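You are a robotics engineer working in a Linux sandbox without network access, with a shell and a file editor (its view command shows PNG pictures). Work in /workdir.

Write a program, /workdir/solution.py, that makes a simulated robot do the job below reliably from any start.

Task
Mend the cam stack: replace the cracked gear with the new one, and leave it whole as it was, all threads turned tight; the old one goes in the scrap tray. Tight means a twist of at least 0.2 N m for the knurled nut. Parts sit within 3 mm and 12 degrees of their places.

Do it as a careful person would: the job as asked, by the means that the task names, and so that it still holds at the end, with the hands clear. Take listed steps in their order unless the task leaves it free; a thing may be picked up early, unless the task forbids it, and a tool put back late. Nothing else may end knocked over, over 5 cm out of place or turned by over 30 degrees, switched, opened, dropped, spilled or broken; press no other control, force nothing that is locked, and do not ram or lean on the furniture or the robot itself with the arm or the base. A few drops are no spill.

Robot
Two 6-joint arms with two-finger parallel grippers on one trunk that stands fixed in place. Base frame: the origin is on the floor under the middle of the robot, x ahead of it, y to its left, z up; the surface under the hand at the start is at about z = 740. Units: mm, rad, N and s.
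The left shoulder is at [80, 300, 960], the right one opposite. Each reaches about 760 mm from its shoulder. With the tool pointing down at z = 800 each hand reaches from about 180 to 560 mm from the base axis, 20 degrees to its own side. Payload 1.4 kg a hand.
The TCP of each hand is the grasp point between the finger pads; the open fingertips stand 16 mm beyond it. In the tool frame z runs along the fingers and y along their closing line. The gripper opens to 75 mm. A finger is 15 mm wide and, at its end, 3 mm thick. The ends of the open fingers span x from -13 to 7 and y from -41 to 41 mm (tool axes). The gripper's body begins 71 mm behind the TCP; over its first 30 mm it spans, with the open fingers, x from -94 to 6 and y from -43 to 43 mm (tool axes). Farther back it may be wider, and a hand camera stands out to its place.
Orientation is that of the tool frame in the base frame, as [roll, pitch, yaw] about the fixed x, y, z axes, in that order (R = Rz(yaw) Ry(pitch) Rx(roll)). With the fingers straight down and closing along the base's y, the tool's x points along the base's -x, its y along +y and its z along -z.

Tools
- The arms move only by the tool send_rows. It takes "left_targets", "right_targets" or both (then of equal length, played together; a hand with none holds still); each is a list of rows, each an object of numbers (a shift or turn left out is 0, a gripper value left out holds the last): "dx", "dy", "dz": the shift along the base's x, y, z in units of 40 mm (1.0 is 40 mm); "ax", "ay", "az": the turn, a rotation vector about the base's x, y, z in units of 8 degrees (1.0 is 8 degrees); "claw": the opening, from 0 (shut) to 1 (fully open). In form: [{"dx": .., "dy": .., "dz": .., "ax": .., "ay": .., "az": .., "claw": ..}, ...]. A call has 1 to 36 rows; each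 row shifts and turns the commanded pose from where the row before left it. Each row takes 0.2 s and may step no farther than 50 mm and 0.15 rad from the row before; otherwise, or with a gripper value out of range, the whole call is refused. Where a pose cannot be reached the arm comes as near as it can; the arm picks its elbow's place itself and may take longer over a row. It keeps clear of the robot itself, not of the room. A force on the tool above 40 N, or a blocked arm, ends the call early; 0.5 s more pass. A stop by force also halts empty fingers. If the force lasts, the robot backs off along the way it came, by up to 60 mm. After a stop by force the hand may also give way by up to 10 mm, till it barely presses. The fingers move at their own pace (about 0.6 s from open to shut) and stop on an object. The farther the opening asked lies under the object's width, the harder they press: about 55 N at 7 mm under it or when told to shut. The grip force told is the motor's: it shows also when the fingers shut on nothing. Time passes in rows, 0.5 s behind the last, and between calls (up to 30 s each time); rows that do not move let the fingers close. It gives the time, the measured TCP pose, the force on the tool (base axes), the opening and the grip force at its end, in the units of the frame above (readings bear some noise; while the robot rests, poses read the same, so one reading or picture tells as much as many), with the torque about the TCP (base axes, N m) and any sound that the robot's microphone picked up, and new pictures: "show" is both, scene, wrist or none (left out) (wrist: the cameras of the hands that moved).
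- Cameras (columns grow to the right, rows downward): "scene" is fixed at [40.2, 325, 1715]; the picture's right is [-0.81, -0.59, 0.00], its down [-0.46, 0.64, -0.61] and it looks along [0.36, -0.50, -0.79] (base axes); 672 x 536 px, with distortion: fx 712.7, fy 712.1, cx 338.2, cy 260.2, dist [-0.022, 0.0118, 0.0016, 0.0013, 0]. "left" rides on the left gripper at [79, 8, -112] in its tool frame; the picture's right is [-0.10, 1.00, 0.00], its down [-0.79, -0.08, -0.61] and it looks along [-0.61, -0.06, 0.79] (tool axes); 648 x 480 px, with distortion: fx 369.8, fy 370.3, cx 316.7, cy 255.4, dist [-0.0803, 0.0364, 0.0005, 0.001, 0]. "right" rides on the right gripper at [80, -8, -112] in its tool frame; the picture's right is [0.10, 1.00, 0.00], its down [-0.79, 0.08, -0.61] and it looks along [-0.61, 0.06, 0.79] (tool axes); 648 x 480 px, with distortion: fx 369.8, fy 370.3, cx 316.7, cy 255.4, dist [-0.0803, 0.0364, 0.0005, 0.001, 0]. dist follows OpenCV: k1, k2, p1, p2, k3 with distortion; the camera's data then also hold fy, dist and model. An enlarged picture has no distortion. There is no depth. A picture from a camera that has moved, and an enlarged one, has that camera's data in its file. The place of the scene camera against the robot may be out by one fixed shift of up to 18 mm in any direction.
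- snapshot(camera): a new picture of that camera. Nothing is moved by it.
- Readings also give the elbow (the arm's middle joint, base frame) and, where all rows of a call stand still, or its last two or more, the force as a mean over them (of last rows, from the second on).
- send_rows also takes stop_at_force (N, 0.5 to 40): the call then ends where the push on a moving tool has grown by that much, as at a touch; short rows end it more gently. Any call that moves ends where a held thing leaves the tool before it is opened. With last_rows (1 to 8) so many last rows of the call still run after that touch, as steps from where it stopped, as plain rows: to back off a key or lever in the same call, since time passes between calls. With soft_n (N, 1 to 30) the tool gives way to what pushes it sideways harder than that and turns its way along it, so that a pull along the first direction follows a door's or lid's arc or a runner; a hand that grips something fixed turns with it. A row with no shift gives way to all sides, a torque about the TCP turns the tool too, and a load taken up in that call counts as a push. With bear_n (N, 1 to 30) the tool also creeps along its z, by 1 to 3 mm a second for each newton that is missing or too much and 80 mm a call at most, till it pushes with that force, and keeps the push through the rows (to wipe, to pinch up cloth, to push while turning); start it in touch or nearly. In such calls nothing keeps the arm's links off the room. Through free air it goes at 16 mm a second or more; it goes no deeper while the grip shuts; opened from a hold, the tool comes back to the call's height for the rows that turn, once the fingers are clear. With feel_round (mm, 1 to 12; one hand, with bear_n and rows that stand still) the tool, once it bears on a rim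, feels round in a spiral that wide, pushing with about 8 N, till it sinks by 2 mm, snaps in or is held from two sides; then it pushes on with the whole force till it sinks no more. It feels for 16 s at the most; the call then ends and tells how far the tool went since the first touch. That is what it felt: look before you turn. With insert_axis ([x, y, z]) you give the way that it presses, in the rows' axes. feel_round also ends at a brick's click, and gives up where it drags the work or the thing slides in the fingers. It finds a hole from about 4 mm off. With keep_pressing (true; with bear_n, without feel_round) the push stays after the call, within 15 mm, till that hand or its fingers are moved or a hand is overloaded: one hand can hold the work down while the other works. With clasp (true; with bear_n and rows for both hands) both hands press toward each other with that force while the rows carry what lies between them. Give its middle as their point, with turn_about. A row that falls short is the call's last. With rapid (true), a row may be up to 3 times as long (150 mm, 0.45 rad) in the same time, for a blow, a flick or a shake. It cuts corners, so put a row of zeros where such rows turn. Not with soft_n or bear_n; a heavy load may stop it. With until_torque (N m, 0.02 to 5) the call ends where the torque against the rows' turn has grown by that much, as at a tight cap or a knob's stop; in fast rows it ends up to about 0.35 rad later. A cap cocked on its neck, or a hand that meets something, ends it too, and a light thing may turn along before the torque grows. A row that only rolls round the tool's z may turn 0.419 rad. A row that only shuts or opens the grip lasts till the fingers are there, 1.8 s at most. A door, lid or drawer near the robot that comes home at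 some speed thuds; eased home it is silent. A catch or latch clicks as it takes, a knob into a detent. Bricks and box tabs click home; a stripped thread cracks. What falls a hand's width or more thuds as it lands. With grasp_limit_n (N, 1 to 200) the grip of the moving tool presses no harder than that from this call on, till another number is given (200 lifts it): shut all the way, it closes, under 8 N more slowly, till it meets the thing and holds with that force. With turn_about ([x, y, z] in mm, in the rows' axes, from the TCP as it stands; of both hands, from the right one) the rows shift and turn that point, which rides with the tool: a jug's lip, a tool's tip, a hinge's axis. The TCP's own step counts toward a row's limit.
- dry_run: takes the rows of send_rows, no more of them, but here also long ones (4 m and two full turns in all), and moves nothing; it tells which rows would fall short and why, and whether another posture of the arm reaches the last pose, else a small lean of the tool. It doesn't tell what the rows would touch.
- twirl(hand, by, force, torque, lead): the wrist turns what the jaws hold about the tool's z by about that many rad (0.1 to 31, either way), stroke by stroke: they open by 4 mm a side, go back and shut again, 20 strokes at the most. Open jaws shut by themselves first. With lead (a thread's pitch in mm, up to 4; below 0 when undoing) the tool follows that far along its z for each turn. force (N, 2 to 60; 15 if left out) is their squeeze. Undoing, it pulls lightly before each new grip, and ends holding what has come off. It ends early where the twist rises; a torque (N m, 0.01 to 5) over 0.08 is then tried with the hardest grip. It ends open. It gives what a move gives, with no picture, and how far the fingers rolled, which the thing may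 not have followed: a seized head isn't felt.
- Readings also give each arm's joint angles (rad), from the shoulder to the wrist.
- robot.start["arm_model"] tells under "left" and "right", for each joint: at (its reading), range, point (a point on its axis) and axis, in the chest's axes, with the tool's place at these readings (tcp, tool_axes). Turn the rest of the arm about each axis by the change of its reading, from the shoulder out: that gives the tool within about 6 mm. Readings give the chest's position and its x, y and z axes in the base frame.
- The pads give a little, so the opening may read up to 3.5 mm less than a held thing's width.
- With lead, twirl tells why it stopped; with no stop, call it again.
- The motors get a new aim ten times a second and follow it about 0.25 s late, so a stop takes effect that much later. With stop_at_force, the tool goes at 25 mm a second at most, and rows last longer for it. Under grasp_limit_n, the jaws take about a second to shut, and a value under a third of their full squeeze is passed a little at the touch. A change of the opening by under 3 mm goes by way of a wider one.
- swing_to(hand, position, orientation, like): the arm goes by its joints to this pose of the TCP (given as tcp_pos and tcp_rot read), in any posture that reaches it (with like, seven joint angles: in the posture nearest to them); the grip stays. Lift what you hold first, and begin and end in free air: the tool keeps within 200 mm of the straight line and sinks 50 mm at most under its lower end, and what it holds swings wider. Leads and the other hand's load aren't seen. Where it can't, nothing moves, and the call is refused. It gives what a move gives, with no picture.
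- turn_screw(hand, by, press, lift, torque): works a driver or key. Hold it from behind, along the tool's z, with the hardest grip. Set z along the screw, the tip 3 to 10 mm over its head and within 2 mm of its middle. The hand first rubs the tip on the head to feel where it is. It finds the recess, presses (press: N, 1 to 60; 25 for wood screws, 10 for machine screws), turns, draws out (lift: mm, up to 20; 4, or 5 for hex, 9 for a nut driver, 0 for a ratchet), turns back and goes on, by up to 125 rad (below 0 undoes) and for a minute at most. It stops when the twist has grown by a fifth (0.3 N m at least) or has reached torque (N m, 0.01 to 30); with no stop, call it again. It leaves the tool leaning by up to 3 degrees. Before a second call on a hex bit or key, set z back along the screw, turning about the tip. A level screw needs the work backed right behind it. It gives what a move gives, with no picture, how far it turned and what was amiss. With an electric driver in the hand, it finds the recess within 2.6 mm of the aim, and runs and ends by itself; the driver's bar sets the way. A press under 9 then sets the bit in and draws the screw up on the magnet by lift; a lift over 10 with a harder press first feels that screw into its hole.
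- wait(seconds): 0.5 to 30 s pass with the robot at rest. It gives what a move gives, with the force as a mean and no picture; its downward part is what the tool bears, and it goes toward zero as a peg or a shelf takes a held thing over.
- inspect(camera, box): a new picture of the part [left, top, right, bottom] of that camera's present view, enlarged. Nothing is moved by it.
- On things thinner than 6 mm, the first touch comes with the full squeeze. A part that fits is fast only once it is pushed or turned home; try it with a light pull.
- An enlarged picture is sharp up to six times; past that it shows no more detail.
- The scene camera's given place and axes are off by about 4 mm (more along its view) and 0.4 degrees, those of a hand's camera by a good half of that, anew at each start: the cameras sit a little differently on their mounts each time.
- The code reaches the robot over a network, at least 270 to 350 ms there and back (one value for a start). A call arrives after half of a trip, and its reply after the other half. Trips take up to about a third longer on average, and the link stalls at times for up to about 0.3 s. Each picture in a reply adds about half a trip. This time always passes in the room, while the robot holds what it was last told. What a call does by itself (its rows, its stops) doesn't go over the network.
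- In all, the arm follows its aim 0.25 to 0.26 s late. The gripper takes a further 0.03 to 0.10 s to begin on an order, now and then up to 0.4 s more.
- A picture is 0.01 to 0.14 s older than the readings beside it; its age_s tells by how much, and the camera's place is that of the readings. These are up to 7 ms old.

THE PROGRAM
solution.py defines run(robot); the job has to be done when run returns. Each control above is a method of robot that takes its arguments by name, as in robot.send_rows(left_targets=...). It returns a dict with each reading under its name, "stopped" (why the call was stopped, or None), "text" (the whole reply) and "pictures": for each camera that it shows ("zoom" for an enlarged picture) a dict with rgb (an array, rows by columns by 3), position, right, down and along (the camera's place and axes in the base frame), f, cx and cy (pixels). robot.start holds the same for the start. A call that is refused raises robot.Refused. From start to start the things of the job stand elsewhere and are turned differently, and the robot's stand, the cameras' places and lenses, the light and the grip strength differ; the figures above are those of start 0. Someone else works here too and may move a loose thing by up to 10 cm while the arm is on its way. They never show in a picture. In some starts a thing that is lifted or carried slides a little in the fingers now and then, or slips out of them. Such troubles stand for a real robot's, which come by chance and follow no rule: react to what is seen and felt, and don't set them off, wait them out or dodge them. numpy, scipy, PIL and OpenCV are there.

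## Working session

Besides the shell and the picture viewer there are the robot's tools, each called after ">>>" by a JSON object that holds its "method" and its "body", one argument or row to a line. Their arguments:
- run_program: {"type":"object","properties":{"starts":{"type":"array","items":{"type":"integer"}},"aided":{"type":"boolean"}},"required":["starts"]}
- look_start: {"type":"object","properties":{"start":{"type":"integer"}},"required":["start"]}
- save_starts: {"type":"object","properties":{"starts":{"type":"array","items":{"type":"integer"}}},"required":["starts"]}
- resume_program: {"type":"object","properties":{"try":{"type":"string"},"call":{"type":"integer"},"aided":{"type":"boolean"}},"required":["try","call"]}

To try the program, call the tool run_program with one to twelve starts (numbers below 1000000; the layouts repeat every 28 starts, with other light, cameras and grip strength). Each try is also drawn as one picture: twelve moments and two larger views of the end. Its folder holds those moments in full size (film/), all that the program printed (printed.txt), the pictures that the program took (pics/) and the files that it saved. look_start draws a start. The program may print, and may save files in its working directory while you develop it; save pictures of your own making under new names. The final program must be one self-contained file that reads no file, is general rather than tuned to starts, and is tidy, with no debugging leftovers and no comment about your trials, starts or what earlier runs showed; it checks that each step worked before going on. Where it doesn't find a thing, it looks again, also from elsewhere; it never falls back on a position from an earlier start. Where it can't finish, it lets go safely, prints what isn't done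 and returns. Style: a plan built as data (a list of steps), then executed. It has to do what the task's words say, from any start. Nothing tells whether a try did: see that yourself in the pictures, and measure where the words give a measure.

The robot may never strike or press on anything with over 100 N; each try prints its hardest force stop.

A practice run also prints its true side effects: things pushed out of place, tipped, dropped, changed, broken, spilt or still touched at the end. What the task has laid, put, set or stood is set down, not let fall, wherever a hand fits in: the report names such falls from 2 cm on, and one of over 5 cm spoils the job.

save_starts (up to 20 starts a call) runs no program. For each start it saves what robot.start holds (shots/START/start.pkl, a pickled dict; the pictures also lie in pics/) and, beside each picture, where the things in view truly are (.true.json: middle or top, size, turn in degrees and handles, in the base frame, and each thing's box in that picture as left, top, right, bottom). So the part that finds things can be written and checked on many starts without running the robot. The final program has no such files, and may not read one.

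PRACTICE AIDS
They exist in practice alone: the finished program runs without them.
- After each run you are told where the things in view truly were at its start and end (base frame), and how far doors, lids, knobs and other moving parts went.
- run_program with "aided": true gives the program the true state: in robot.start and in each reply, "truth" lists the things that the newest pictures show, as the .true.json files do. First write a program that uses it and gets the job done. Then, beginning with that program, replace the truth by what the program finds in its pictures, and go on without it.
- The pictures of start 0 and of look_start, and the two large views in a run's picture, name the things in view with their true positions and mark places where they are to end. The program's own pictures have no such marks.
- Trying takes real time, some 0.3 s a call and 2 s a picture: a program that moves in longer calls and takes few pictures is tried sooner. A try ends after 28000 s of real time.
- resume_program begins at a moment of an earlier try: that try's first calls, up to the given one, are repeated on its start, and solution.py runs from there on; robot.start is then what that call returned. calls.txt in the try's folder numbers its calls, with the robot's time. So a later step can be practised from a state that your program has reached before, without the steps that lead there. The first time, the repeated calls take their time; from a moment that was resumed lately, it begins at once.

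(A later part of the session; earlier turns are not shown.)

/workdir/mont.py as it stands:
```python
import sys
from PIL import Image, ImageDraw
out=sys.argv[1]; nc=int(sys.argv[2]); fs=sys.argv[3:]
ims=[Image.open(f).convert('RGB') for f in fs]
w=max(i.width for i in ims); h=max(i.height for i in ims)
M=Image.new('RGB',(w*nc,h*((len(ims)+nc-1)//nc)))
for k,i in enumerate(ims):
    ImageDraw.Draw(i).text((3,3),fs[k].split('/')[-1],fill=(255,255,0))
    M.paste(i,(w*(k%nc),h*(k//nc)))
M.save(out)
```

View /workdir/tmp/m.png

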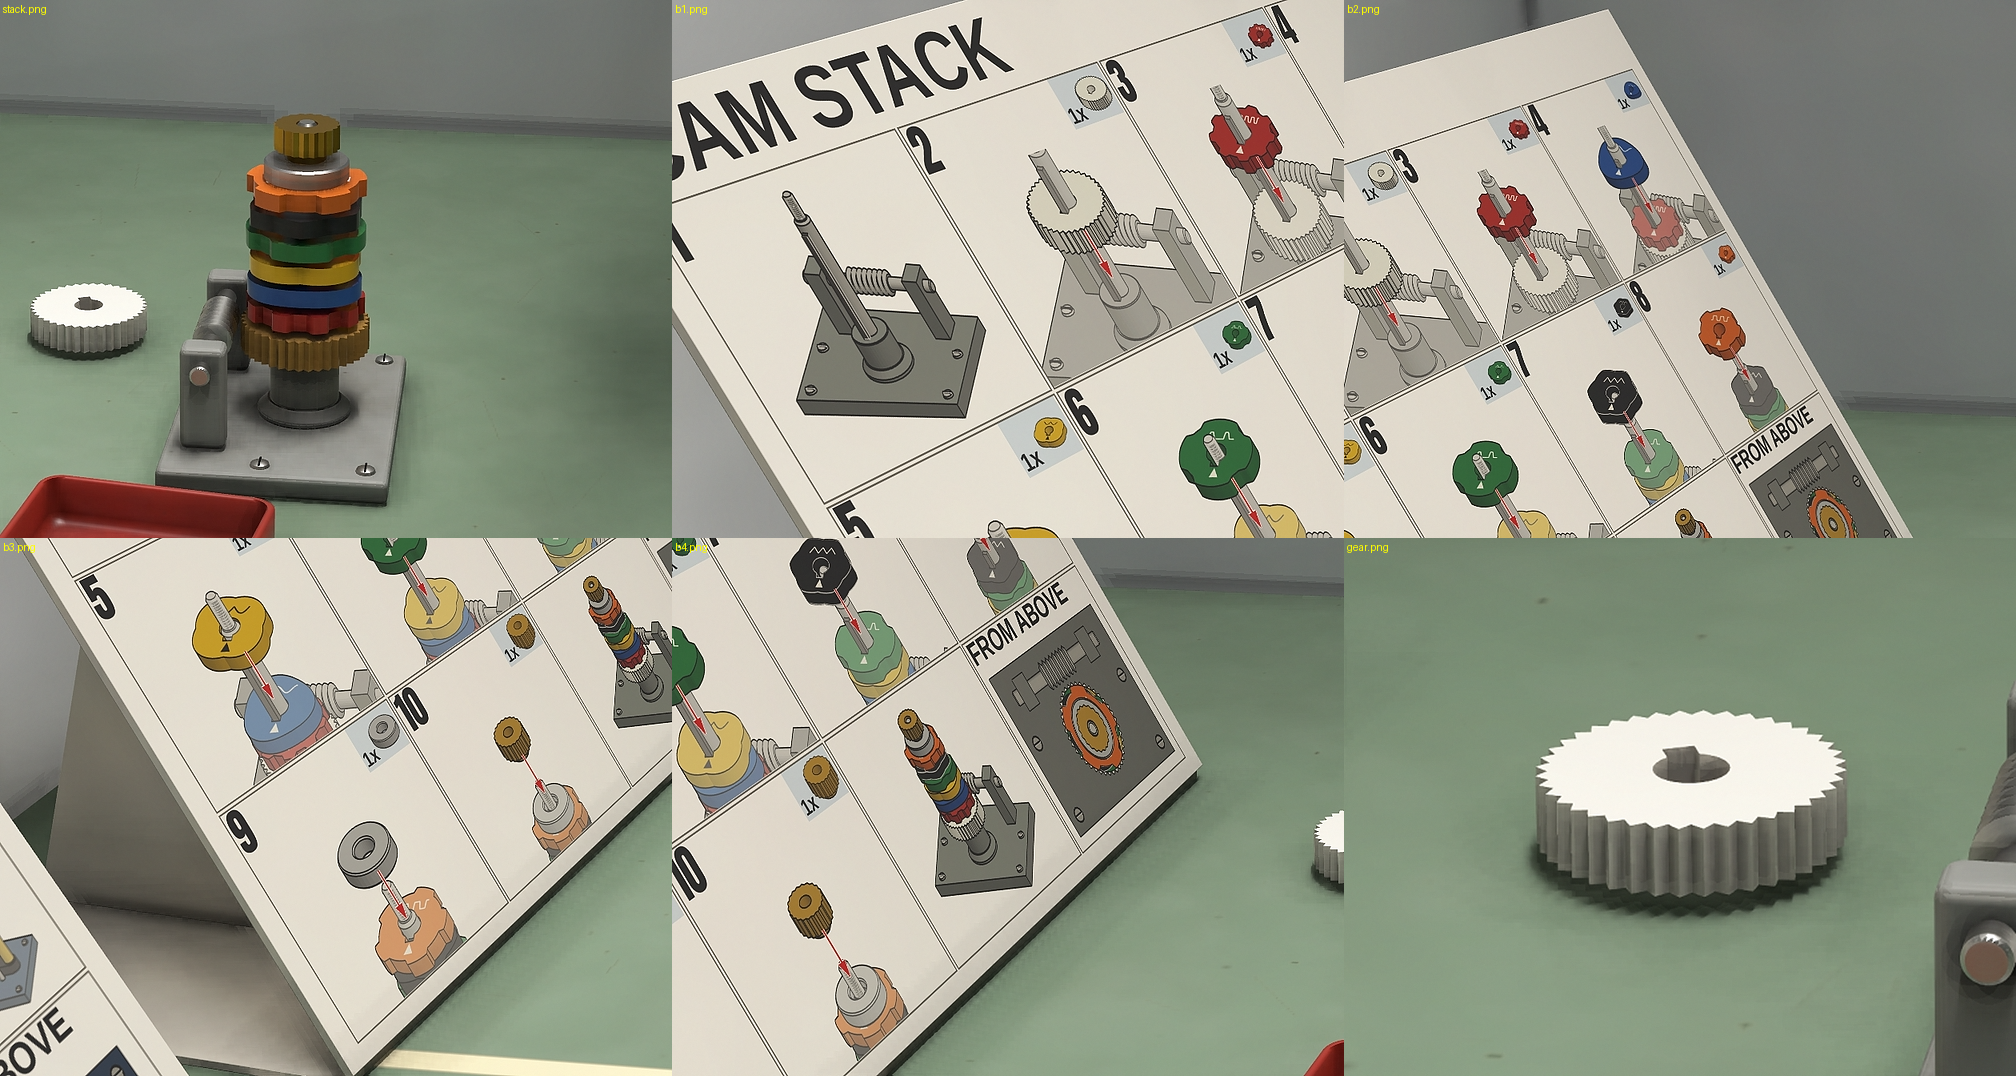

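```bash
cd /workdir/runs/003_start2; python3 ../../mont.py ../../tmp/m.png 2 pics/007_right.png w1.png pics/010_right.png w2.png; cat pics/*right.json; grep -n truth printed.txt | head -3 | cut -c1-300
```

```text
{"position": [165.1, -128.9, 1143.8], "right": [-0.1002, 0.9949, -0.0026], "down": [0.7856, 0.0808, 0.6134], "along": [0.6106, 0.0594, -0.7898], "f": 369.8, "cx": 316.7, "cy": 255.4, "fy": 370.3, "dist": [-0.0803, 0.0364, 0.0005, 0.001, 0], "model": "radial", "age_s": 0.034}{"position": [199.1, -120.7, 1140.8], "right": [-0.0997, 0.995, 0.0022], "down": [0.7822, 0.077, 0.6183], "along": [0.615, 0.0633, -0.786], "f": 369.8, "cx": 316.7, "cy": 255.4, "fy": 370.3, "dist": [-0.0803, 0.0364, 0.0005, 0.001, 0], "model": "radial", "age_s": 0.046}{"position": [199.1, -120.9, 1047.5], "right": [-0.0998, 0.995, 0.0043], "down": [0.7784, 0.0752, 0.6232], "along": [0.6198, 0.0655, -0.7821], "f": 369.8, "cx": 316.7, "cy": 255.4, "fy": 370.3, "dist": [-0.0803, 0.0364, 0.0005, 0.001, 0], "model": "radial", "age_s": 0.033}{"position": [198.4, -122.4, 1140.6], "right": [-0.1008, 0.9949, 0.0029], "down": [0.7798, 0.0772, 0.6212], "along": [0.6178, 0.0649, -0.7837], "f": 369.8, "cx": 316.7, "cy": 255.4, "fy": 370.3, "dist": [-0.0803, 0.0364, 0.0005, 0.001, 0], "model": "radial", "age_s": 0.02}5:dict_keys(['stopped', 'text', '3.35 times; it has an f, cx and cy of its own', 'truth', 'pictures'])
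```

View /workdir/tmp/m.png

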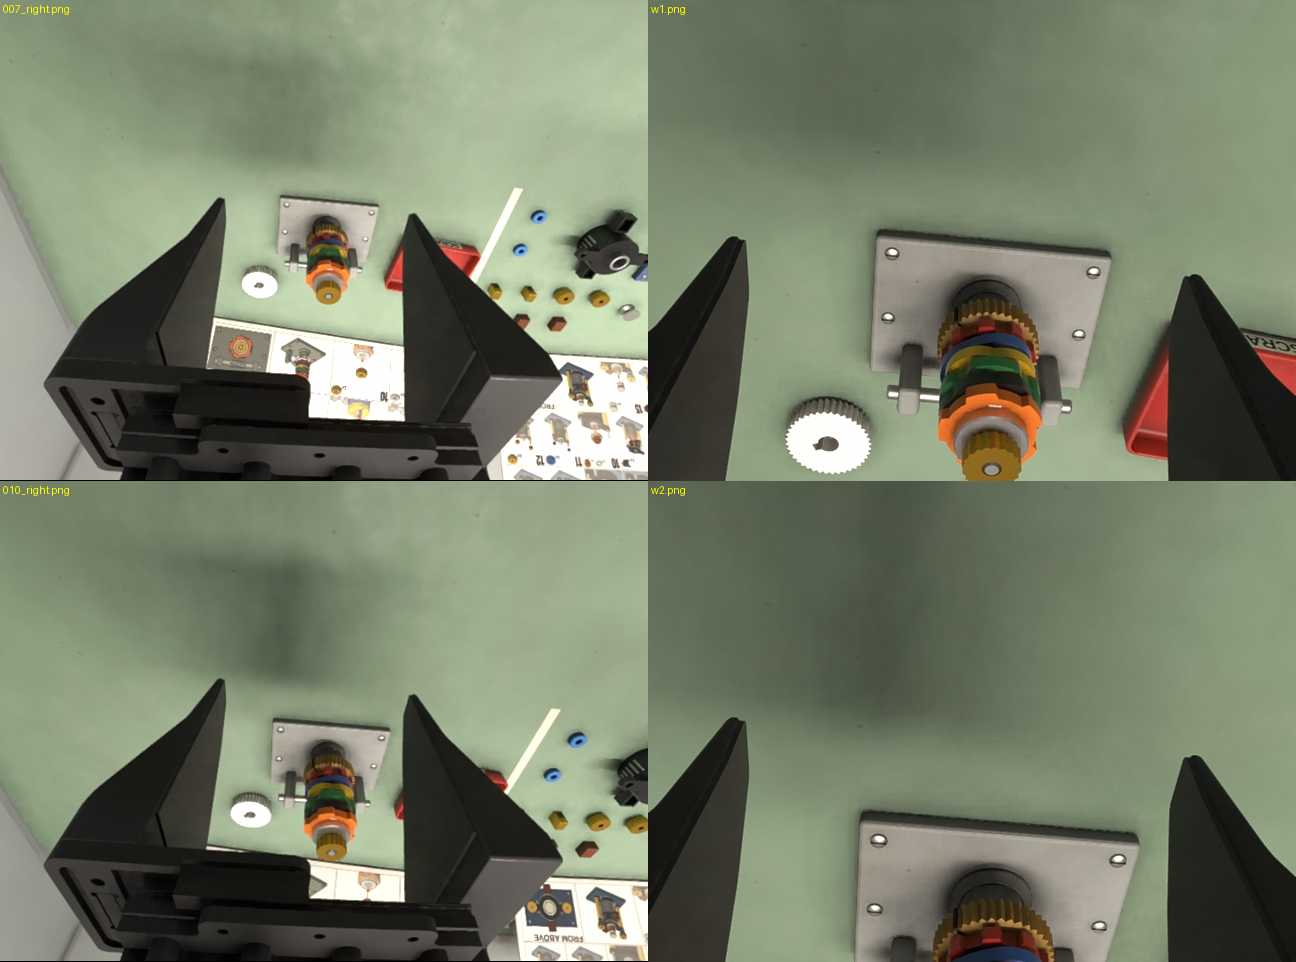

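View /workdir/runs/003_start2/film.png

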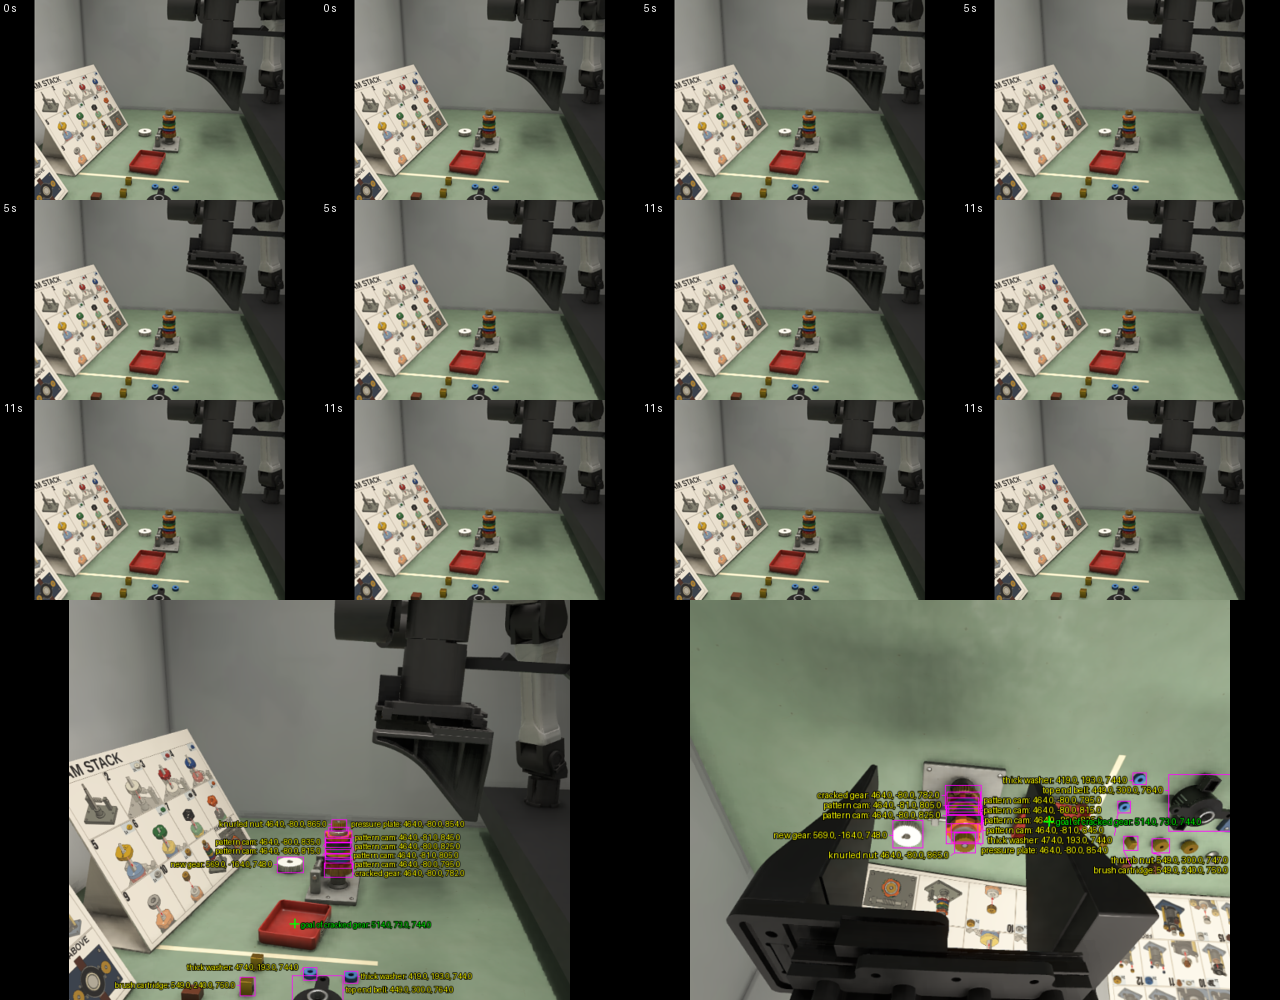

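```bash
cd /workdir; mkdir -p dev; cat > dev/kin.py <<'E'
import numpy as np, math
from scipy.spatial.transform import Rotation as Rot
JI=[0,1,3,4,5,6]
def pose(p,R):
    T=np.eye(4); T[:3,:3]=R; T[:3,3]=p; return T
def rotv(v): return Rot.from_rotvec(v).as_matrix()
def vec(R): return Rot.from_matrix(R).as_rotvec()
def down(psi,tilt=0.0):
    """fingers down, camera looking along heading psi; tilt>0 leans the fingertips along the heading"""
    return rotv([0,0,psi])@rotv([0,-tilt,0])@np.diag([-1.,1,-1])
class Kin:
    def __init__(s,start,hand):
        m=start['arm_model'][hand]
        s.at=np.array(m['at'])[JI]; s.rng=np.array(m['range'])[JI]
        s.pt=np.array(m['point'])[JI]+[0,0,960.]; s.ax=np.array(m['axis'])[JI]
        s.ax/=np.linalg.norm(s.ax,axis=1)[:,None]
        s.T0=pose(np.array(m['tcp'])+[0,0,960.],Rot.from_matrix(np.array(m['tool_axes']).T).as_matrix())
    def fk(s,q,jac=False):
        T=np.eye(4); A=[];P=[]
        for i in range(6):
            A.append(T[:3,:3]@s.ax[i]); P.append(T[:3,:3]@s.pt[i]+T[:3,3])
            R=rotv(s.ax[i]*(q[i]-s.at[i])); T=T@pose(s.pt[i]-R@s.pt[i],R)
        T=T@s.T0
        if not jac: return T
        A=np.array(A);P=np.array(P)
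        return T,np.vstack([np.cross(A,T[:3,3]-P).T,A.T])
    def ik(s,T,q=None):
        q=np.array(s.at if q is None else q,float)
        for it in range(80):
            F,J=s.fk(q,True)
            e=np.r_[T[:3,3]-F[:3,3],200*vec(T[:3,:3]@F[:3,:3].T)]; J=J*np.array([1,1,1,200,200,200])[:,None]
            if np.linalg.norm(e)<0.02: break
            d=np.linalg.solve(J.T@J+25*np.eye(6),J.T@e); d*=min(1,0.3/abs(d).max())
            q=np.clip(q+d,s.rng[:,0],s.rng[:,1])
        return q,np.linalg.norm(e)
E
cat > t.py <<'E'
import sys; sys.path.insert(0,'dev')
from kin import *
import pickle
d=pickle.load(open('shots/2/start.pkl','rb'))
K=Kin(d,'right')
for xy in [(464,-80),(514,-180),(464,-180)]:
  for tilt in [0,-6,-10,5]:
    out=[]
    for psi in [-90,-60,-45,-30,-15,0,30,60,90,120]:
        zm=0;q=None
        for z in range(790,1050,5):
            q,e=K.ik(pose([*xy,z],down(np.radians(psi),np.radians(tilt))),q)
            if e>0.5:break
            zm=z
        out.append((psi,zm))
    print(xy,tilt,out)
E
python3 t.py
```

```text
(464, -80) 0 [(-90, 970), (-60, 945), (-45, 930), (-30, 920), (-15, 905), (0, 895), (30, 885), (60, 895), (90, 920), (120, 950)]
(464, -80) -6 [(-90, 990), (-60, 945), (-45, 915), (-30, 890), (-15, 860), (0, 835), (30, 805), (60, 840), (90, 895), (120, 950)]
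(464, -80) -10 [(-90, 1000), (-60, 940), (-45, 905), (-30, 865), (-15, 820), (0, 0), (30, 0), (60, 0), (90, 875), (120, 950)]
(464, -80) 5 [(-90, 950), (-60, 945), (-45, 945), (-30, 940), (-15, 935), (0, 935), (30, 930), (60, 935), (90, 940), (120, 945)]
(514, -180) 0 [(-90, 950), (-60, 920), (-45, 905), (-30, 890), (-15, 875), (0, 865), (30, 865), (60, 890), (90, 920), (120, 950)]
(514, -180) -6 [(-90, 960), (-60, 905), (-45, 875), (-30, 840), (-15, 800), (0, 0), (30, 0), (60, 840), (90, 905), (120, 960)]
(514, -180) -10 [(-90, 970), (-60, 895), (-45, 845), (-30, 0), (-15, 0), (0, 0), (30, 0), (60, 0), (90, 895), (120, 970)]
(514, -180) 5 [(-90, 940), (-60, 930), (-45, 930), (-30, 925), (-15, 920), (0, 915), (30, 915), (60, 925), (90, 930), (120, 940)]
(464, -180) 0 [(-90, 990), (-60, 975), (-45, 965), (-30, 955), (-15, 950), (0, 945), (30, 945), (60, 955), (90, 970), (120, 990)]
(464, -180) -6 [(-90, 1000), (-60, 965), (-45, 945), (-30, 925), (-15, 910), (0, 900), (30, 900), (60, 925), (90, 960), (120, 1000)]
(464, -180) -10 [(-90, 1010), (-60, 955), (-45, 930), (-30, 905), (-15, 880), (0, 865), (30, 865), (60, 900), (90, 950), (120, 1005)]
(464, -180) 5 [(-90, 980), (-60, 980), (-45, 980), (-30, 980), (-15, 980), (0, 980), (30, 980), (60, 980), (90, 980), (120, 980)]
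```

```bash
cd /workdir; cat > dev/probe_base.py <<'E'
import pickle, time
LOG=[]
class Rec:
    """records every call (without pixels)"""
    def __init__(s,robot): s.r=robot; s.start=robot.start; s.Refused=robot.Refused; s.note=None; s._log('start',{},robot.start)
    def _log(s,name,kw,r):
        d={k:v for k,v in r.items() if k!='pictures'}
        d['pictures']={c:{k:v for k,v in p.items() if k!='rgb'} for c,p in r.get('pictures',{}).items()}
        for c,p in r.get('pictures',{}).items():
            cv2.imwrite('i%04d_%s.png'%(len(LOG),c),p['rgb'][:,:,::-1])
        LOG.append(dict(name=name,kw=kw,r=d,note=s.note,wall=time.time()))
        if r.get('pictures') or len(LOG)%5==0: s.dump()
    def dump(s): pickle.dump(LOG,open('log.pkl','wb'))
    def __getattr__(s,name):
        def f(**kw):
            r=getattr(s.r,name)(**kw); s._log(name,kw,r); return r
        return f
import cv2
np.set_printoptions(precision=2,suppress=True,linewidth=200)
class H:
    def __init__(s,robot,hand):
        s.rb=robot; s.h=hand; s.K=Kin(robot.start,hand) if 'arm_model' in robot.start else None; s.upd(robot.start); s.cmd=s.T.copy()
    def upd(s,r):
        h=s.h
        if h+'_tcp_pos' in r:
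            s.T=pose(r[h+'_tcp_pos'],Rot.from_euler('xyz',r[h+'_tcp_rot']).as_matrix())
            s.q=np.array(r[h+'_joint angles'])[JI]; s.f=np.array(r[h+'_ft_force']); s.tq=np.array(r[h+'_torque']); s.gap=r[h+'_finger_gap']
        s.last=r; return r
    def go(s,T,step=25,rstep=0.12,hold=2,claw=None,**kw):
        dp=T[:3,3]-s.cmd[:3,3]; dr=vec(T[:3,:3]@s.cmd[:3,:3].T)
        n=int(max(1,np.ceil(np.linalg.norm(dp)/step),np.ceil(np.linalg.norm(dr)/rstep)))
        row=dict(zip(('dx','dy','dz','ax','ay','az'),[float(x) for x in np.r_[dp/n/40,np.degrees(dr)/n/8]]))
        if claw is not None: row['claw']=claw
        rows=[row]*n+[{}]*hold
        for i in range(0,len(rows),36):
            r=s.upd(s.rb.send_rows(**{s.h+'_targets':rows[i:i+36]},**kw))
        s.cmd=T.copy()
        s.show()
        return r
    def show(s,tag=''):
        r=s.last
        extra=[l for l in r['text'].split('\n') if not l.startswith(('left_','right_','chest','time','left joints','right joints'))]
        print(len(LOG)-1,tag,'t',r.get('time'),'cmd',s.cmd[:3,3],'err',s.T[:3,3]-s.cmd[:3,3],np.degrees(vec(s.T[:3,:3]@s.cmd[:3,:3].T)),'F',s.f,'M',s.tq,'gap',s.gap,r.get('stopped'),extra)
def truth(r,name): return [t for t in r['truth'] if t['name']==name]
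E
cat > dev/p1.py <<'E'
def run(robot):
    rb=Rec(robot); R=H(rb,'right')
    c=np.array(truth(robot.start,'cracked gear')[0]['centre'])
    rad=np.radians
    P=[(-100,0,930,0,0),(-70,0,900,0,0),(-40,0,900,0,0),(-40,0,900,-30,0),(0,0,905,-45,0),(0,0,905,-80,0),(0,0,915,100,0),(-50,-50,900,60,0),
       (-80,-60,860,20,0),(-90,0,830,0,0),(-90,0,830,0,15),(-90,0,850,0,-15),(-60,80,860,-50,0),(-60,80,920,-50,10),(-40,0,910,-30,0),(0,0,905,-45,0)]
    for dx,dy,z,psi,t in P:
        T=pose([c[0]+dx,c[1]+dy,z],down(rad(psi),rad(t)))
        print('pose',dx,dy,z,psi,t,'ik',R.K.ik(T)[1])
        R.go(T,show='wrist')
        rb.inspect(camera='right',box=[190,60,450,255])
    rb.inspect(camera='scene',box=[250,150,500,420])
    # small steps
    for ax in range(3):
        for d in [1,1,1,1,-1,-1,-1,-1,-1,-1,1,1]:
            T=R.cmd.copy(); T[ax,3]+=d; R.go(T)
    rb.dump()
    print([round(b['wall']-a['wall'],1) for a,b in zip(LOG,LOG[1:])])
E
cat dev/kin.py dev/probe_base.py dev/p1.py > solution.py
```

```text
(no output)
```

>>> {"method": "run_program", "body": {
  "starts": [2,5,10],
  "aided": true
}}

```text
start 2: the program ran to its end; ended at 91 s after 69 calls; force stops 0; side effects: none; picture: runs/004_start2/film.png
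truly, at the start (base frame, mm): new gear middle [569.0, -164.0, 748.0], turned 24.0 degrees; pattern cam middle [464.0, -80.0, 795.0], turned -90.0 degrees; pattern cam middle [464.0, -81.0, 805.0], turned -90.0 degrees; pattern cam middle [464.0, -80.0, 815.0], turned -90.0 degrees; pattern cam middle [464.0, -80.0, 825.0], turned -90.0 degrees; pattern cam middle [464.0, -80.0, 835.0], turned -90.0 degrees; pattern cam middle [464.0, -81.0, 845.0], turned -90.0 degrees; pressure plate middle [464.0, -80.0, 854.0], turned -90.0 degrees; knurled nut middle [464.0, -80.0, 865.0], turned -90.0 degrees; cracked gear middle [464.0, -80.0, 782.0], turned -90.0 degrees; scrap top [514.0, 73.0, 744.0], turned -97.0 degrees; top end bell middle [449.0, 300.0, 764.0], turned -90.0 degrees; thick washer middle [419.0, 193.0, 744.0], turned -90.0 degrees; thick washer middle [474.0, 193.0, 744.0], turned -90.0 degrees; thumb nut middle [549.0, 300.0, 747.0], turned -90.0 degrees; brush cartridge middle [549.0, 240.0, 750.0], turned -90.0 degrees
truly, at the end (base frame, mm): new gear middle [569.0, -164.0, 748.0], turned 24.0 degrees; pattern cam middle [464.0, -80.0, 795.0], turned -90.0 degrees; pattern cam middle [464.0, -81.0, 805.0], turned -90.0 degrees; pattern cam middle [464.0, -80.0, 815.0], turned -90.0 degrees; pattern cam middle [464.0, -80.0, 825.0], turned -90.0 degrees; pattern cam middle [464.0, -80.0, 835.0], turned -90.0 degrees; pattern cam middle [464.0, -81.0, 845.0], turned -90.0 degrees; pressure plate middle [464.0, -80.0, 854.0], turned -90.0 degrees; knurled nut middle [464.0, -80.0, 865.0], turned -90.0 degrees; cracked gear middle [464.0, -80.0, 782.0], turned -90.0 degrees; scrap top [514.0, 73.0, 744.0], turned -97.0 degrees; scrap tray middle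 [514.0, 73.0, 751.0], turned -97.0 degrees; top end bell middle [449.0, 300.0, 764.0], turned -90.0 degrees; thick washer middle [419.0, 193.0, 744.0], turned -90.0 degrees; thick washer middle [474.0, 193.0, 744.0], turned -90.0 degrees; thumb nut middle [549.0, 300.0, 747.0], turned -90.0 degrees
 -81. 905.] err [-50.4 -78.1 -41.6] [ -8.27  25.35 -49.32] F [1.1 0.6 0.7] M [-0.03  0.   -0.01] gap 75.3 None []
55  t 71.2 cmd [464. -82. 905.] err [-50.2 -78.3 -41.6] [ -8.13  25.4  -49.4 ] F [ 0.6  1.  -0.3] M [-0.03  0.   -0.03] gap 75.3 None []
56  t 72.6 cmd [464. -81. 905.] err [-50.4 -78.8 -41.6] [ -8.16  25.39 -49.29] F [ 1.4 -0.6  0.1] M [ 0.02  0.03 -0.01] gap 75.3 None []
57  t 74.0 cmd [464. -80. 905.] err [-50.5 -78.8 -41.5] [ -8.17  25.38 -49.23] F [ 0.1  0.3 -0.1] M [ 0.03 -0.03  0.01] gap 75.3 None []
58  t 75.5 cmd [464. -80. 906.] err [-50.6 -78.8 -42.4] [ -8.17  25.38 -49.23] F [-1.4  0.3  0.7] M [-0.01  0.01 -0.01] gap 75.3 None []
59  t 76.8 cmd [464. -80. 907.] err [-50.6 -78.6 -43.3] [ -8.17  25.38 -49.23] F [ 0.7 -0.2  0.3] M [-0.03 -0.04 -0.04] gap 75.3 None []
60  t 78.2 cmd [464. -80. 908.] err [-51.  -79.  -44.4] [ -8.3   25.4  -49.25] F [ 1.   0.4 -0.4] M [ 0.01  0.   -0.01] gap 75.3 None []
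61  t 79.7 cmd [464. -80. 909.] err [-51.  -79.  -45.4] [ -8.3   25.4  -49.25] F [ 0.5 -0.2  0. ] M [-0.03 -0.02  0.03] gap 75.3 None []
62  t 81.1 cmd [464. -80. 908.] err [-51.  -79.  -44.4] [ -8.3   25.4  -49.25] F [0.6 0.6 0.7] M [0.01 0.02 0.04] gap 75.3 None []
63  t 82.5 cmd [464. -80. 907.] err [-51.  -79.  -43.4] [ -8.3   25.4  -49.25] F [ 0.7 -1.   0. ] M [-0.03  0.    0.04] gap 75.3 None []
64  t 83.9 cmd [464. -80. 906.] err [-51.  -78.9 -42.5] [ -8.3   25.4  -49.25] F [ 0.1 -0.1  0.7] M [0.02 0.01 0.  ] gap 75.3 None []
65  t 85.3 cmd [464. -80. 905.] err [-50.8 -78.9 -41.6] [ -8.3   25.4  -49.25] F [ 1.5 -0.3  0.8] M [-0.01  0.02  0.  ] gap 75.3 None []
66  t 86.7 cmd [464. -80. 904.] err [-50.7 -78.7 -40.7] [ -8.17  25.38 -49.23] F [-0.5  0.2 -0.7] M [-0.02  0.    0.04] gap 75.3 None []
67  t 88.1 cmd [464. -80. 903.] err [-50.6 -79.1 -39.8] [ -8.17  25.38 -49.23] F [-0.5  0.6  1.1] M [-0.02  0.03 -0.01] gap 75.3 None []
68  t 89.5 cmd [464. -80. 904.] err [-50.6 -79.1 -40.8] [ -8.17  25.38 -49.23] F [-1.1  0.8  0.5] M [0.02 0.02 0.03] gap 75.3 None []
69  t 90.9 cmd [464. -80. 905.] err [-50.5 -79.4 -41.9] [ -8.17  25.38 -49.23] F [ 0.   0.3 -1.3] M [0.02 0.02 0.05] gap 75.3 None []
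[2.9, 1.7, 2.3, 1.4, 3.5, 1.6, 3.1, 1.8, 3.6, 1.8, 3.6, 2.3, 4.5, 1.5, 3.5, 1.9, 3.5, 1.4, 2.5, 1.4, 3.2, 1.7, 3.2, 1.4, 2.4, 1.8, 2.2, 1.3, 3.0, 1.2, 2.4, 1.9, 2.2, 1.5, 1.0, 1.0, 2.0, 1.2, 0.9, 1.2, 1.9, 1.2, 0.9, 1.2, 1.9, 1.1, 1.2, 1.0, 1.9, 1.1, 1.1, 1.4, 2.5, 1.3, 1.5, 1.5, 2.5, 1.5, 1.3, 1.9, 3.6, 1.7, 1.5, 1.5, 2.5, 1.4, 1.5, 2.1, 2.5]

start 5: the program ran to its end; ended at 97 s after 69 calls; force stops 0; side effects: none; picture: runs/004_start5/film.png
truly, at the start (base frame, mm): new gear middle [316.0, 49.0, 748.0], turned 124.0 degrees; pattern cam middle [464.0, -80.0, 795.0], turned -90.0 degrees; pattern cam middle [464.0, -81.0, 805.0], turned -90.0 degrees; pattern cam middle [464.0, -80.0, 815.0], turned -90.0 degrees; pattern cam middle [464.0, -80.0, 825.0], turned -90.0 degrees; pattern cam middle [464.0, -80.0, 835.0], turned -90.0 degrees; pattern cam middle [464.0, -81.0, 845.0], turned -90.0 degrees; pressure plate middle [464.0, -80.0, 854.0], turned -90.0 degrees; knurled nut middle [464.0, -80.0, 865.0], turned -90.0 degrees; cracked gear middle [464.0, -80.0, 782.0], turned -90.0 degrees; scrap top [532.0, 90.0, 744.0], turned -116.0 degrees; top end bell middle [449.0, 300.0, 764.0], turned -90.0 degrees; thick washer middle [419.0, 193.0, 744.0], turned -90.0 degrees; thick washer middle [474.0, 193.0, 744.0], turned -90.0 degrees; thumb nut middle [549.0, 300.0, 747.0], turned -90.0 degrees; brush cartridge middle [549.0, 240.0, 750.0], turned -90.0 degrees
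truly, at the end (base frame, mm): new gear middle [316.0, 49.0, 748.0], turned 124.0 degrees; pattern cam middle [464.0, -80.0, 795.0], turned -90.0 degrees; pattern cam middle [464.0, -81.0, 805.0], turned -90.0 degrees; pattern cam middle [464.0, -80.0, 815.0], turned -90.0 degrees; pattern cam middle [464.0, -80.0, 825.0], turned -90.0 degrees; pattern cam middle [464.0, -80.0, 835.0], turned -90.0 degrees; pattern cam middle [464.0, -81.0, 845.0], turned -90.0 degrees; pressure plate middle [464.0, -80.0, 854.0], turned -90.0 degrees; knurled nut middle [464.0, -80.0, 865.0], turned -90.0 degrees; cracked gear middle [464.0, -80.0, 782.0], turned -90.0 degrees; scrap top [532.0, 90.0, 744.0], turned -116.0 degrees; scrap tray middle [532.0, 90.0, 751.0], turned -116.0 degrees; top end bell middle [449.0, 300.0, 764.0], turned -90.0 degrees; thick washer middle [419.0, 193.0, 744.0], turned -90.0 degrees; thick washer middle [474.0, 193.0, 744.0], turned -90.0 degrees; cam stack leaflet middle [785.0, -91.0, 873.0], turned -86.0 degrees
 -81. 905.] err [-43.4 -76.5 -43.4] [ -7.52  25.3  -51.73] F [0.2 0.  0.4] M [-0.04  0.01  0.  ] gap 74.9 None []
55  t 76.2 cmd [464. -82. 905.] err [-42.9 -76.8 -43.4] [ -7.41  25.34 -51.71] F [-0.2 -0.3 -0.2] M [-0.04 -0.07 -0.03] gap 74.9 None []
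56  t 77.8 cmd [464. -81. 905.] err [-43.3 -77.6 -43.6] [ -7.52  25.3  -51.73] F [ 0.6  0.4 -0.7] M [-0.01  0.    0.01] gap 74.9 None []
57  t 79.2 cmd [464. -80. 905.] err [-43.4 -78.3 -43.6] [ -7.52  25.3  -51.73] F [-0.5 -0.2  0.4] M [ 0.01  0.01 -0.01] gap 74.9 None []
58  t 80.8 cmd [464. -80. 906.] err [-43.5 -77.9 -44.7] [ -7.59  25.4  -51.56] F [-1.6  0.2  0.2] M [ 0.   -0.01  0.  ] gap 74.9 None []
59  t 82.2 cmd [464. -80. 907.] err [-43.6 -78.  -45.6] [ -7.59  25.4  -51.56] F [ 1.2  0.4 -0.1] M [ 0.   -0.01  0.01] gap 74.9 None []
60  t 83.7 cmd [464. -80. 908.] err [-43.9 -78.1 -46.5] [ -7.57  25.41 -51.67] F [1.3 1.5 0.5] M [ 0.03  0.01 -0.01] gap 74.9 None []
61  t 85.2 cmd [464. -80. 909.] err [-43.9 -78.1 -47.5] [ -7.57  25.41 -51.67] F [ 1.4 -0.2 -0.9] M [ 0.03 -0.04 -0.03] gap 74.9 None []
62  t 86.6 cmd [464. -80. 908.] err [-44.  -78.1 -46.4] [ -7.61  25.52 -51.66] F [0.8 1.  0.4] M [0.01 0.01 0.  ] gap 74.9 None []
63  t 88.0 cmd [464. -80. 907.] err [-43.9 -78.1 -45.4] [ -7.63  25.51 -51.55] F [ 0.1  0.1 -0.5] M [-0.03 -0.02 -0.01] gap 74.9 None []
64  t 89.7 cmd [464. -80. 906.] err [-44.  -78.  -44.5] [ -7.63  25.51 -51.55] F [0.7 1.1 0.2] M [-0.02  0.    0.01] gap 74.9 None []
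65  t 91.2 cmd [464. -80. 905.] err [-43.9 -78.  -43.7] [ -7.59  25.4  -51.56] F [ 1.   0.5 -0.1] M [ 0.    0.04 -0.01] gap 74.9 None []
66  t 92.6 cmd [464. -80. 904.] err [-43.9 -78.  -42.7] [ -7.59  25.4  -51.56] F [ 1.1 -0.9 -1.1] M [-0.01  0.01 -0.02] gap 74.9 None []
67  t 94.2 cmd [464. -80. 903.] err [-44.1 -78.1 -42.2] [ -7.59  25.4  -51.56] F [ 1.1 -0.2 -0.2] M [ 0.02 -0.02  0.02] gap 74.9 None []
68  t 95.8 cmd [464. -80. 904.] err [-44.1 -78.1 -43.2] [ -7.59  25.4  -51.56] F [0.4 0.6 0.2] M [ 0.    0.02 -0.02] gap 74.9 None []
69  t 97.3 cmd [464. -80. 905.] err [-44.1 -78.1 -44.1] [ -7.59  25.4  -51.56] F [-0.6  0.7  0.3] M [-0.02 -0.02  0.01] gap 74.9 None []
[3.3, 1.7, 2.6, 1.4, 3.4, 1.7, 3.4, 1.7, 4.0, 1.9, 3.9, 2.6, 4.6, 1.7, 3.3, 1.9, 3.0, 1.6, 2.5, 1.9, 2.6, 1.7, 3.5, 1.4, 3.2, 1.5, 2.2, 1.4, 2.8, 1.5, 2.9, 1.7, 1.7, 1.3, 1.1, 2.0, 1.1, 1.1, 1.0, 2.2, 1.4, 1.3, 1.4, 1.9, 1.2, 1.2, 1.3, 1.9, 1.0, 2.3, 1.5, 2.5, 1.7, 2.2, 1.8, 3.4, 2.4, 2.4, 1.6, 3.1, 2.0, 1.4, 1.5, 3.2, 1.5, 1.8, 1.5, 2.7, 1.3]

start 10: the program ran to its end; ended at 108 s after 69 calls; force stops 0; side effects: none; picture: runs/004_start10/film.png
truly, at the start (base frame, mm): new gear middle [349.0, -2.0, 748.0], turned -137.0 degrees; pattern cam middle [464.0, -130.0, 795.0], turned -90.0 degrees; pattern cam middle [464.0, -131.0, 805.0], turned -90.0 degrees; pattern cam middle [464.0, -130.0, 815.0], turned -90.0 degrees; pattern cam middle [464.0, -130.0, 825.0], turned -90.0 degrees; pattern cam middle [464.0, -130.0, 835.0], turned -90.0 degrees; pattern cam middle [464.0, -131.0, 845.0], turned -90.0 degrees; pressure plate middle [464.0, -130.0, 854.0], turned -90.0 degrees; knurled nut middle [464.0, -130.0, 865.0], turned -90.0 degrees; cracked gear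 middle [464.0, -130.0, 782.0], turned -90.0 degrees; scrap top [526.0, 47.0, 744.0], turned -82.0 degrees; top end bell middle [449.0, 250.0, 764.0], turned -90.0 degrees; thick washer middle [419.0, 143.0, 744.0], turned -90.0 degrees; thick washer middle [474.0, 143.0, 744.0], turned -90.0 degrees; thumb nut middle [549.0, 310.0, 747.0], turned -90.0 degrees; thumb nut middle [549.0, 250.0, 747.0], turned -90.0 degrees
truly, at the end (base frame, mm): new gear middle [349.0, -2.0, 748.0], turned -137.0 degrees; pattern cam middle [464.0, -130.0, 795.0], turned -90.0 degrees; pattern cam middle [464.0, -131.0, 805.0], turned -90.0 degrees; pattern cam middle [464.0, -130.0, 815.0], turned -90.0 degrees; pattern cam middle [464.0, -130.0, 825.0], turned -90.0 degrees; pattern cam middle [464.0, -130.0, 835.0], turned -90.0 degrees; pattern cam middle [464.0, -131.0, 845.0], turned -90.0 degrees; pressure plate middle [464.0, -130.0, 854.0], turned -90.0 degrees; knurled nut middle [464.0, -130.0, 865.0], turned -90.0 degrees; cracked gear middle [464.0, -130.0, 782.0], turned -90.0 degrees; scrap top [526.0, 47.0, 744.0], turned -82.0 degrees; scrap tray middle [526.0, 47.0, 751.0], turned -82.0 degrees; top end bell middle [449.0, 250.0, 764.0], turned -90.0 degrees; cam stack leaflet middle [764.0, -67.0, 873.0], turned -87.0 degrees; thick washer middle [474.0, 143.0, 744.0], turned -90.0 degrees; brush cartridge middle [549.0, 135.0, 750.0], turned -90.0 degrees
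 1.  0. -1.] M [0.03 0.03 0.01] gap 75.2 None []
54  t 84.9 cmd [ 464. -131.  905.] err [1.1 1.  0.1] [-0.15  0.15  0.1 ] F [ 1.8  0.6 -0.3] M [ 0.01  0.01 -0.01] gap 75.2 None []
55  t 86.4 cmd [ 464. -132.  905.] err [1.2 1.1 0.1] [-0.15  0.15  0.1 ] F [-0.4  0.1  0. ] M [-0.03  0.03 -0.02] gap 75.2 None []
56  t 87.9 cmd [ 464. -131.  905.] err [1.  0.5 0.1] [-0.15  0.15  0.1 ] F [-0.6 -0.4  0.7] M [-0.01  0.03 -0.01] gap 75.2 None []
57  t 89.4 cmd [ 464. -130.  905.] err [ 0.8 -0.3  0. ] [-0.15  0.15  0.22] F [0.4 0.9 0.6] M [ 0.02 -0.04 -0.02] gap 75.2 None []
58  t 90.9 cmd [ 464. -130.  906.] err [ 0.6 -0.2 -0.9] [-0.15  0.15  0.22] F [-0.5 -0.4  0.7] M [-0.01 -0.03 -0.03] gap 75.2 None []
59  t 92.4 cmd [ 464. -130.  907.] err [1.9 0.  0.8] [-0.02 -0.15  0.22] F [-2.3  0.2  0. ] M [ 0.04 -0.02  0.  ] gap 75.2 None []
60  t 93.9 cmd [ 464. -130.  908.] err [ 1.9  0.  -0.1] [-0.02 -0.15  0.22] F [-0.3  0.1 -0.1] M [ 0.   -0.02  0.  ] gap 75.2 None []
61  t 95.5 cmd [ 464. -130.  909.] err [ 1.1 -0.1 -0.8] [-0.06  0.06  0.22] F [-1.8 -0.7 -0.7] M [-0.01 -0.03 -0.02] gap 75.2 None []
62  t 96.9 cmd [ 464. -130.  908.] err [1.2 0.1 0.2] [-0.06  0.06  0.22] F [-0.8 -0.5 -0.1] M [ 0.02  0.   -0.01] gap 75.2 None []
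63  t 98.5 cmd [ 464. -130.  907.] err [1.3 0.2 1.1] [-0.15 -0.02  0.22] F [ 0.4 -1.2  0.3] M [0.03 0.01 0.  ] gap 75.2 None []
64  t 100.0 cmd [ 464. -130.  906.] err [1.4 0.3 1.9] [-0.06 -0.1   0.22] F [ 1.3 -0.4  0.6] M [-0.03  0.    0.  ] gap 75.2 None []
65  t 101.5 cmd [ 464. -130.  905.] err [ 0.7 -0.1  0.2] [-0.15  0.15  0.22] F [ 0.5  0.1 -0.5] M [0.   0.03 0.03] gap 75.2 None []
66  t 103.0 cmd [ 464. -130.  904.] err [ 0.3 -0.1  0.7] [-0.23  0.23  0.22] F [1.1 0.5 0.6] M [-0.03  0.04  0.02] gap 75.2 None []
67  t 104.6 cmd [ 464. -130.  903.] err [0.6 0.6 1.1] [-0.15  0.15  0.28] F [-0.3  0.2  0. ] M [0.   0.01 0.03] gap 75.2 None []
68  t 106.0 cmd [ 464. -130.  904.] err [0.6 0.  0.4] [-0.15  0.15  0.22] F [0.3 0.9 0.8] M [ 0.02  0.02 -0.05] gap 75.2 None []
69  t 107.5 cmd [ 464. -130.  905.] err [ 0.6  0.  -0.6] [-0.15  0.15  0.22] F [ 0.3  0.3 -0.2] M [ 0.02  0.02 -0.01] gap 75.2 None []
[3.0, 1.6, 2.8, 1.7, 2.9, 1.7, 3.5, 2.6, 3.2, 1.9, 3.8, 2.6, 8.6, 2.0, 3.7, 1.4, 3.8, 2.0, 3.2, 1.4, 3.5, 1.8, 3.4, 1.4, 3.7, 1.8, 3.1, 1.7, 3.0, 1.7, 2.9, 1.6, 1.6, 1.1, 2.1, 1.6, 1.5, 1.2, 2.1, 1.2, 1.3, 1.4, 2.7, 1.5, 1.6, 1.8, 2.7, 2.3, 2.3, 2.0, 3.0, 1.7, 1.6, 1.7, 3.0, 2.2, 1.6, 1.4, 3.4, 1.8, 1.5, 1.3, 3.5, 1.3, 1.3, 1.2, 2.5, 1.2, 1.2]
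```

```bash
cd /workdir; ls runs
```

```text
003_start2
004_start10
004_start2
004_start5
```

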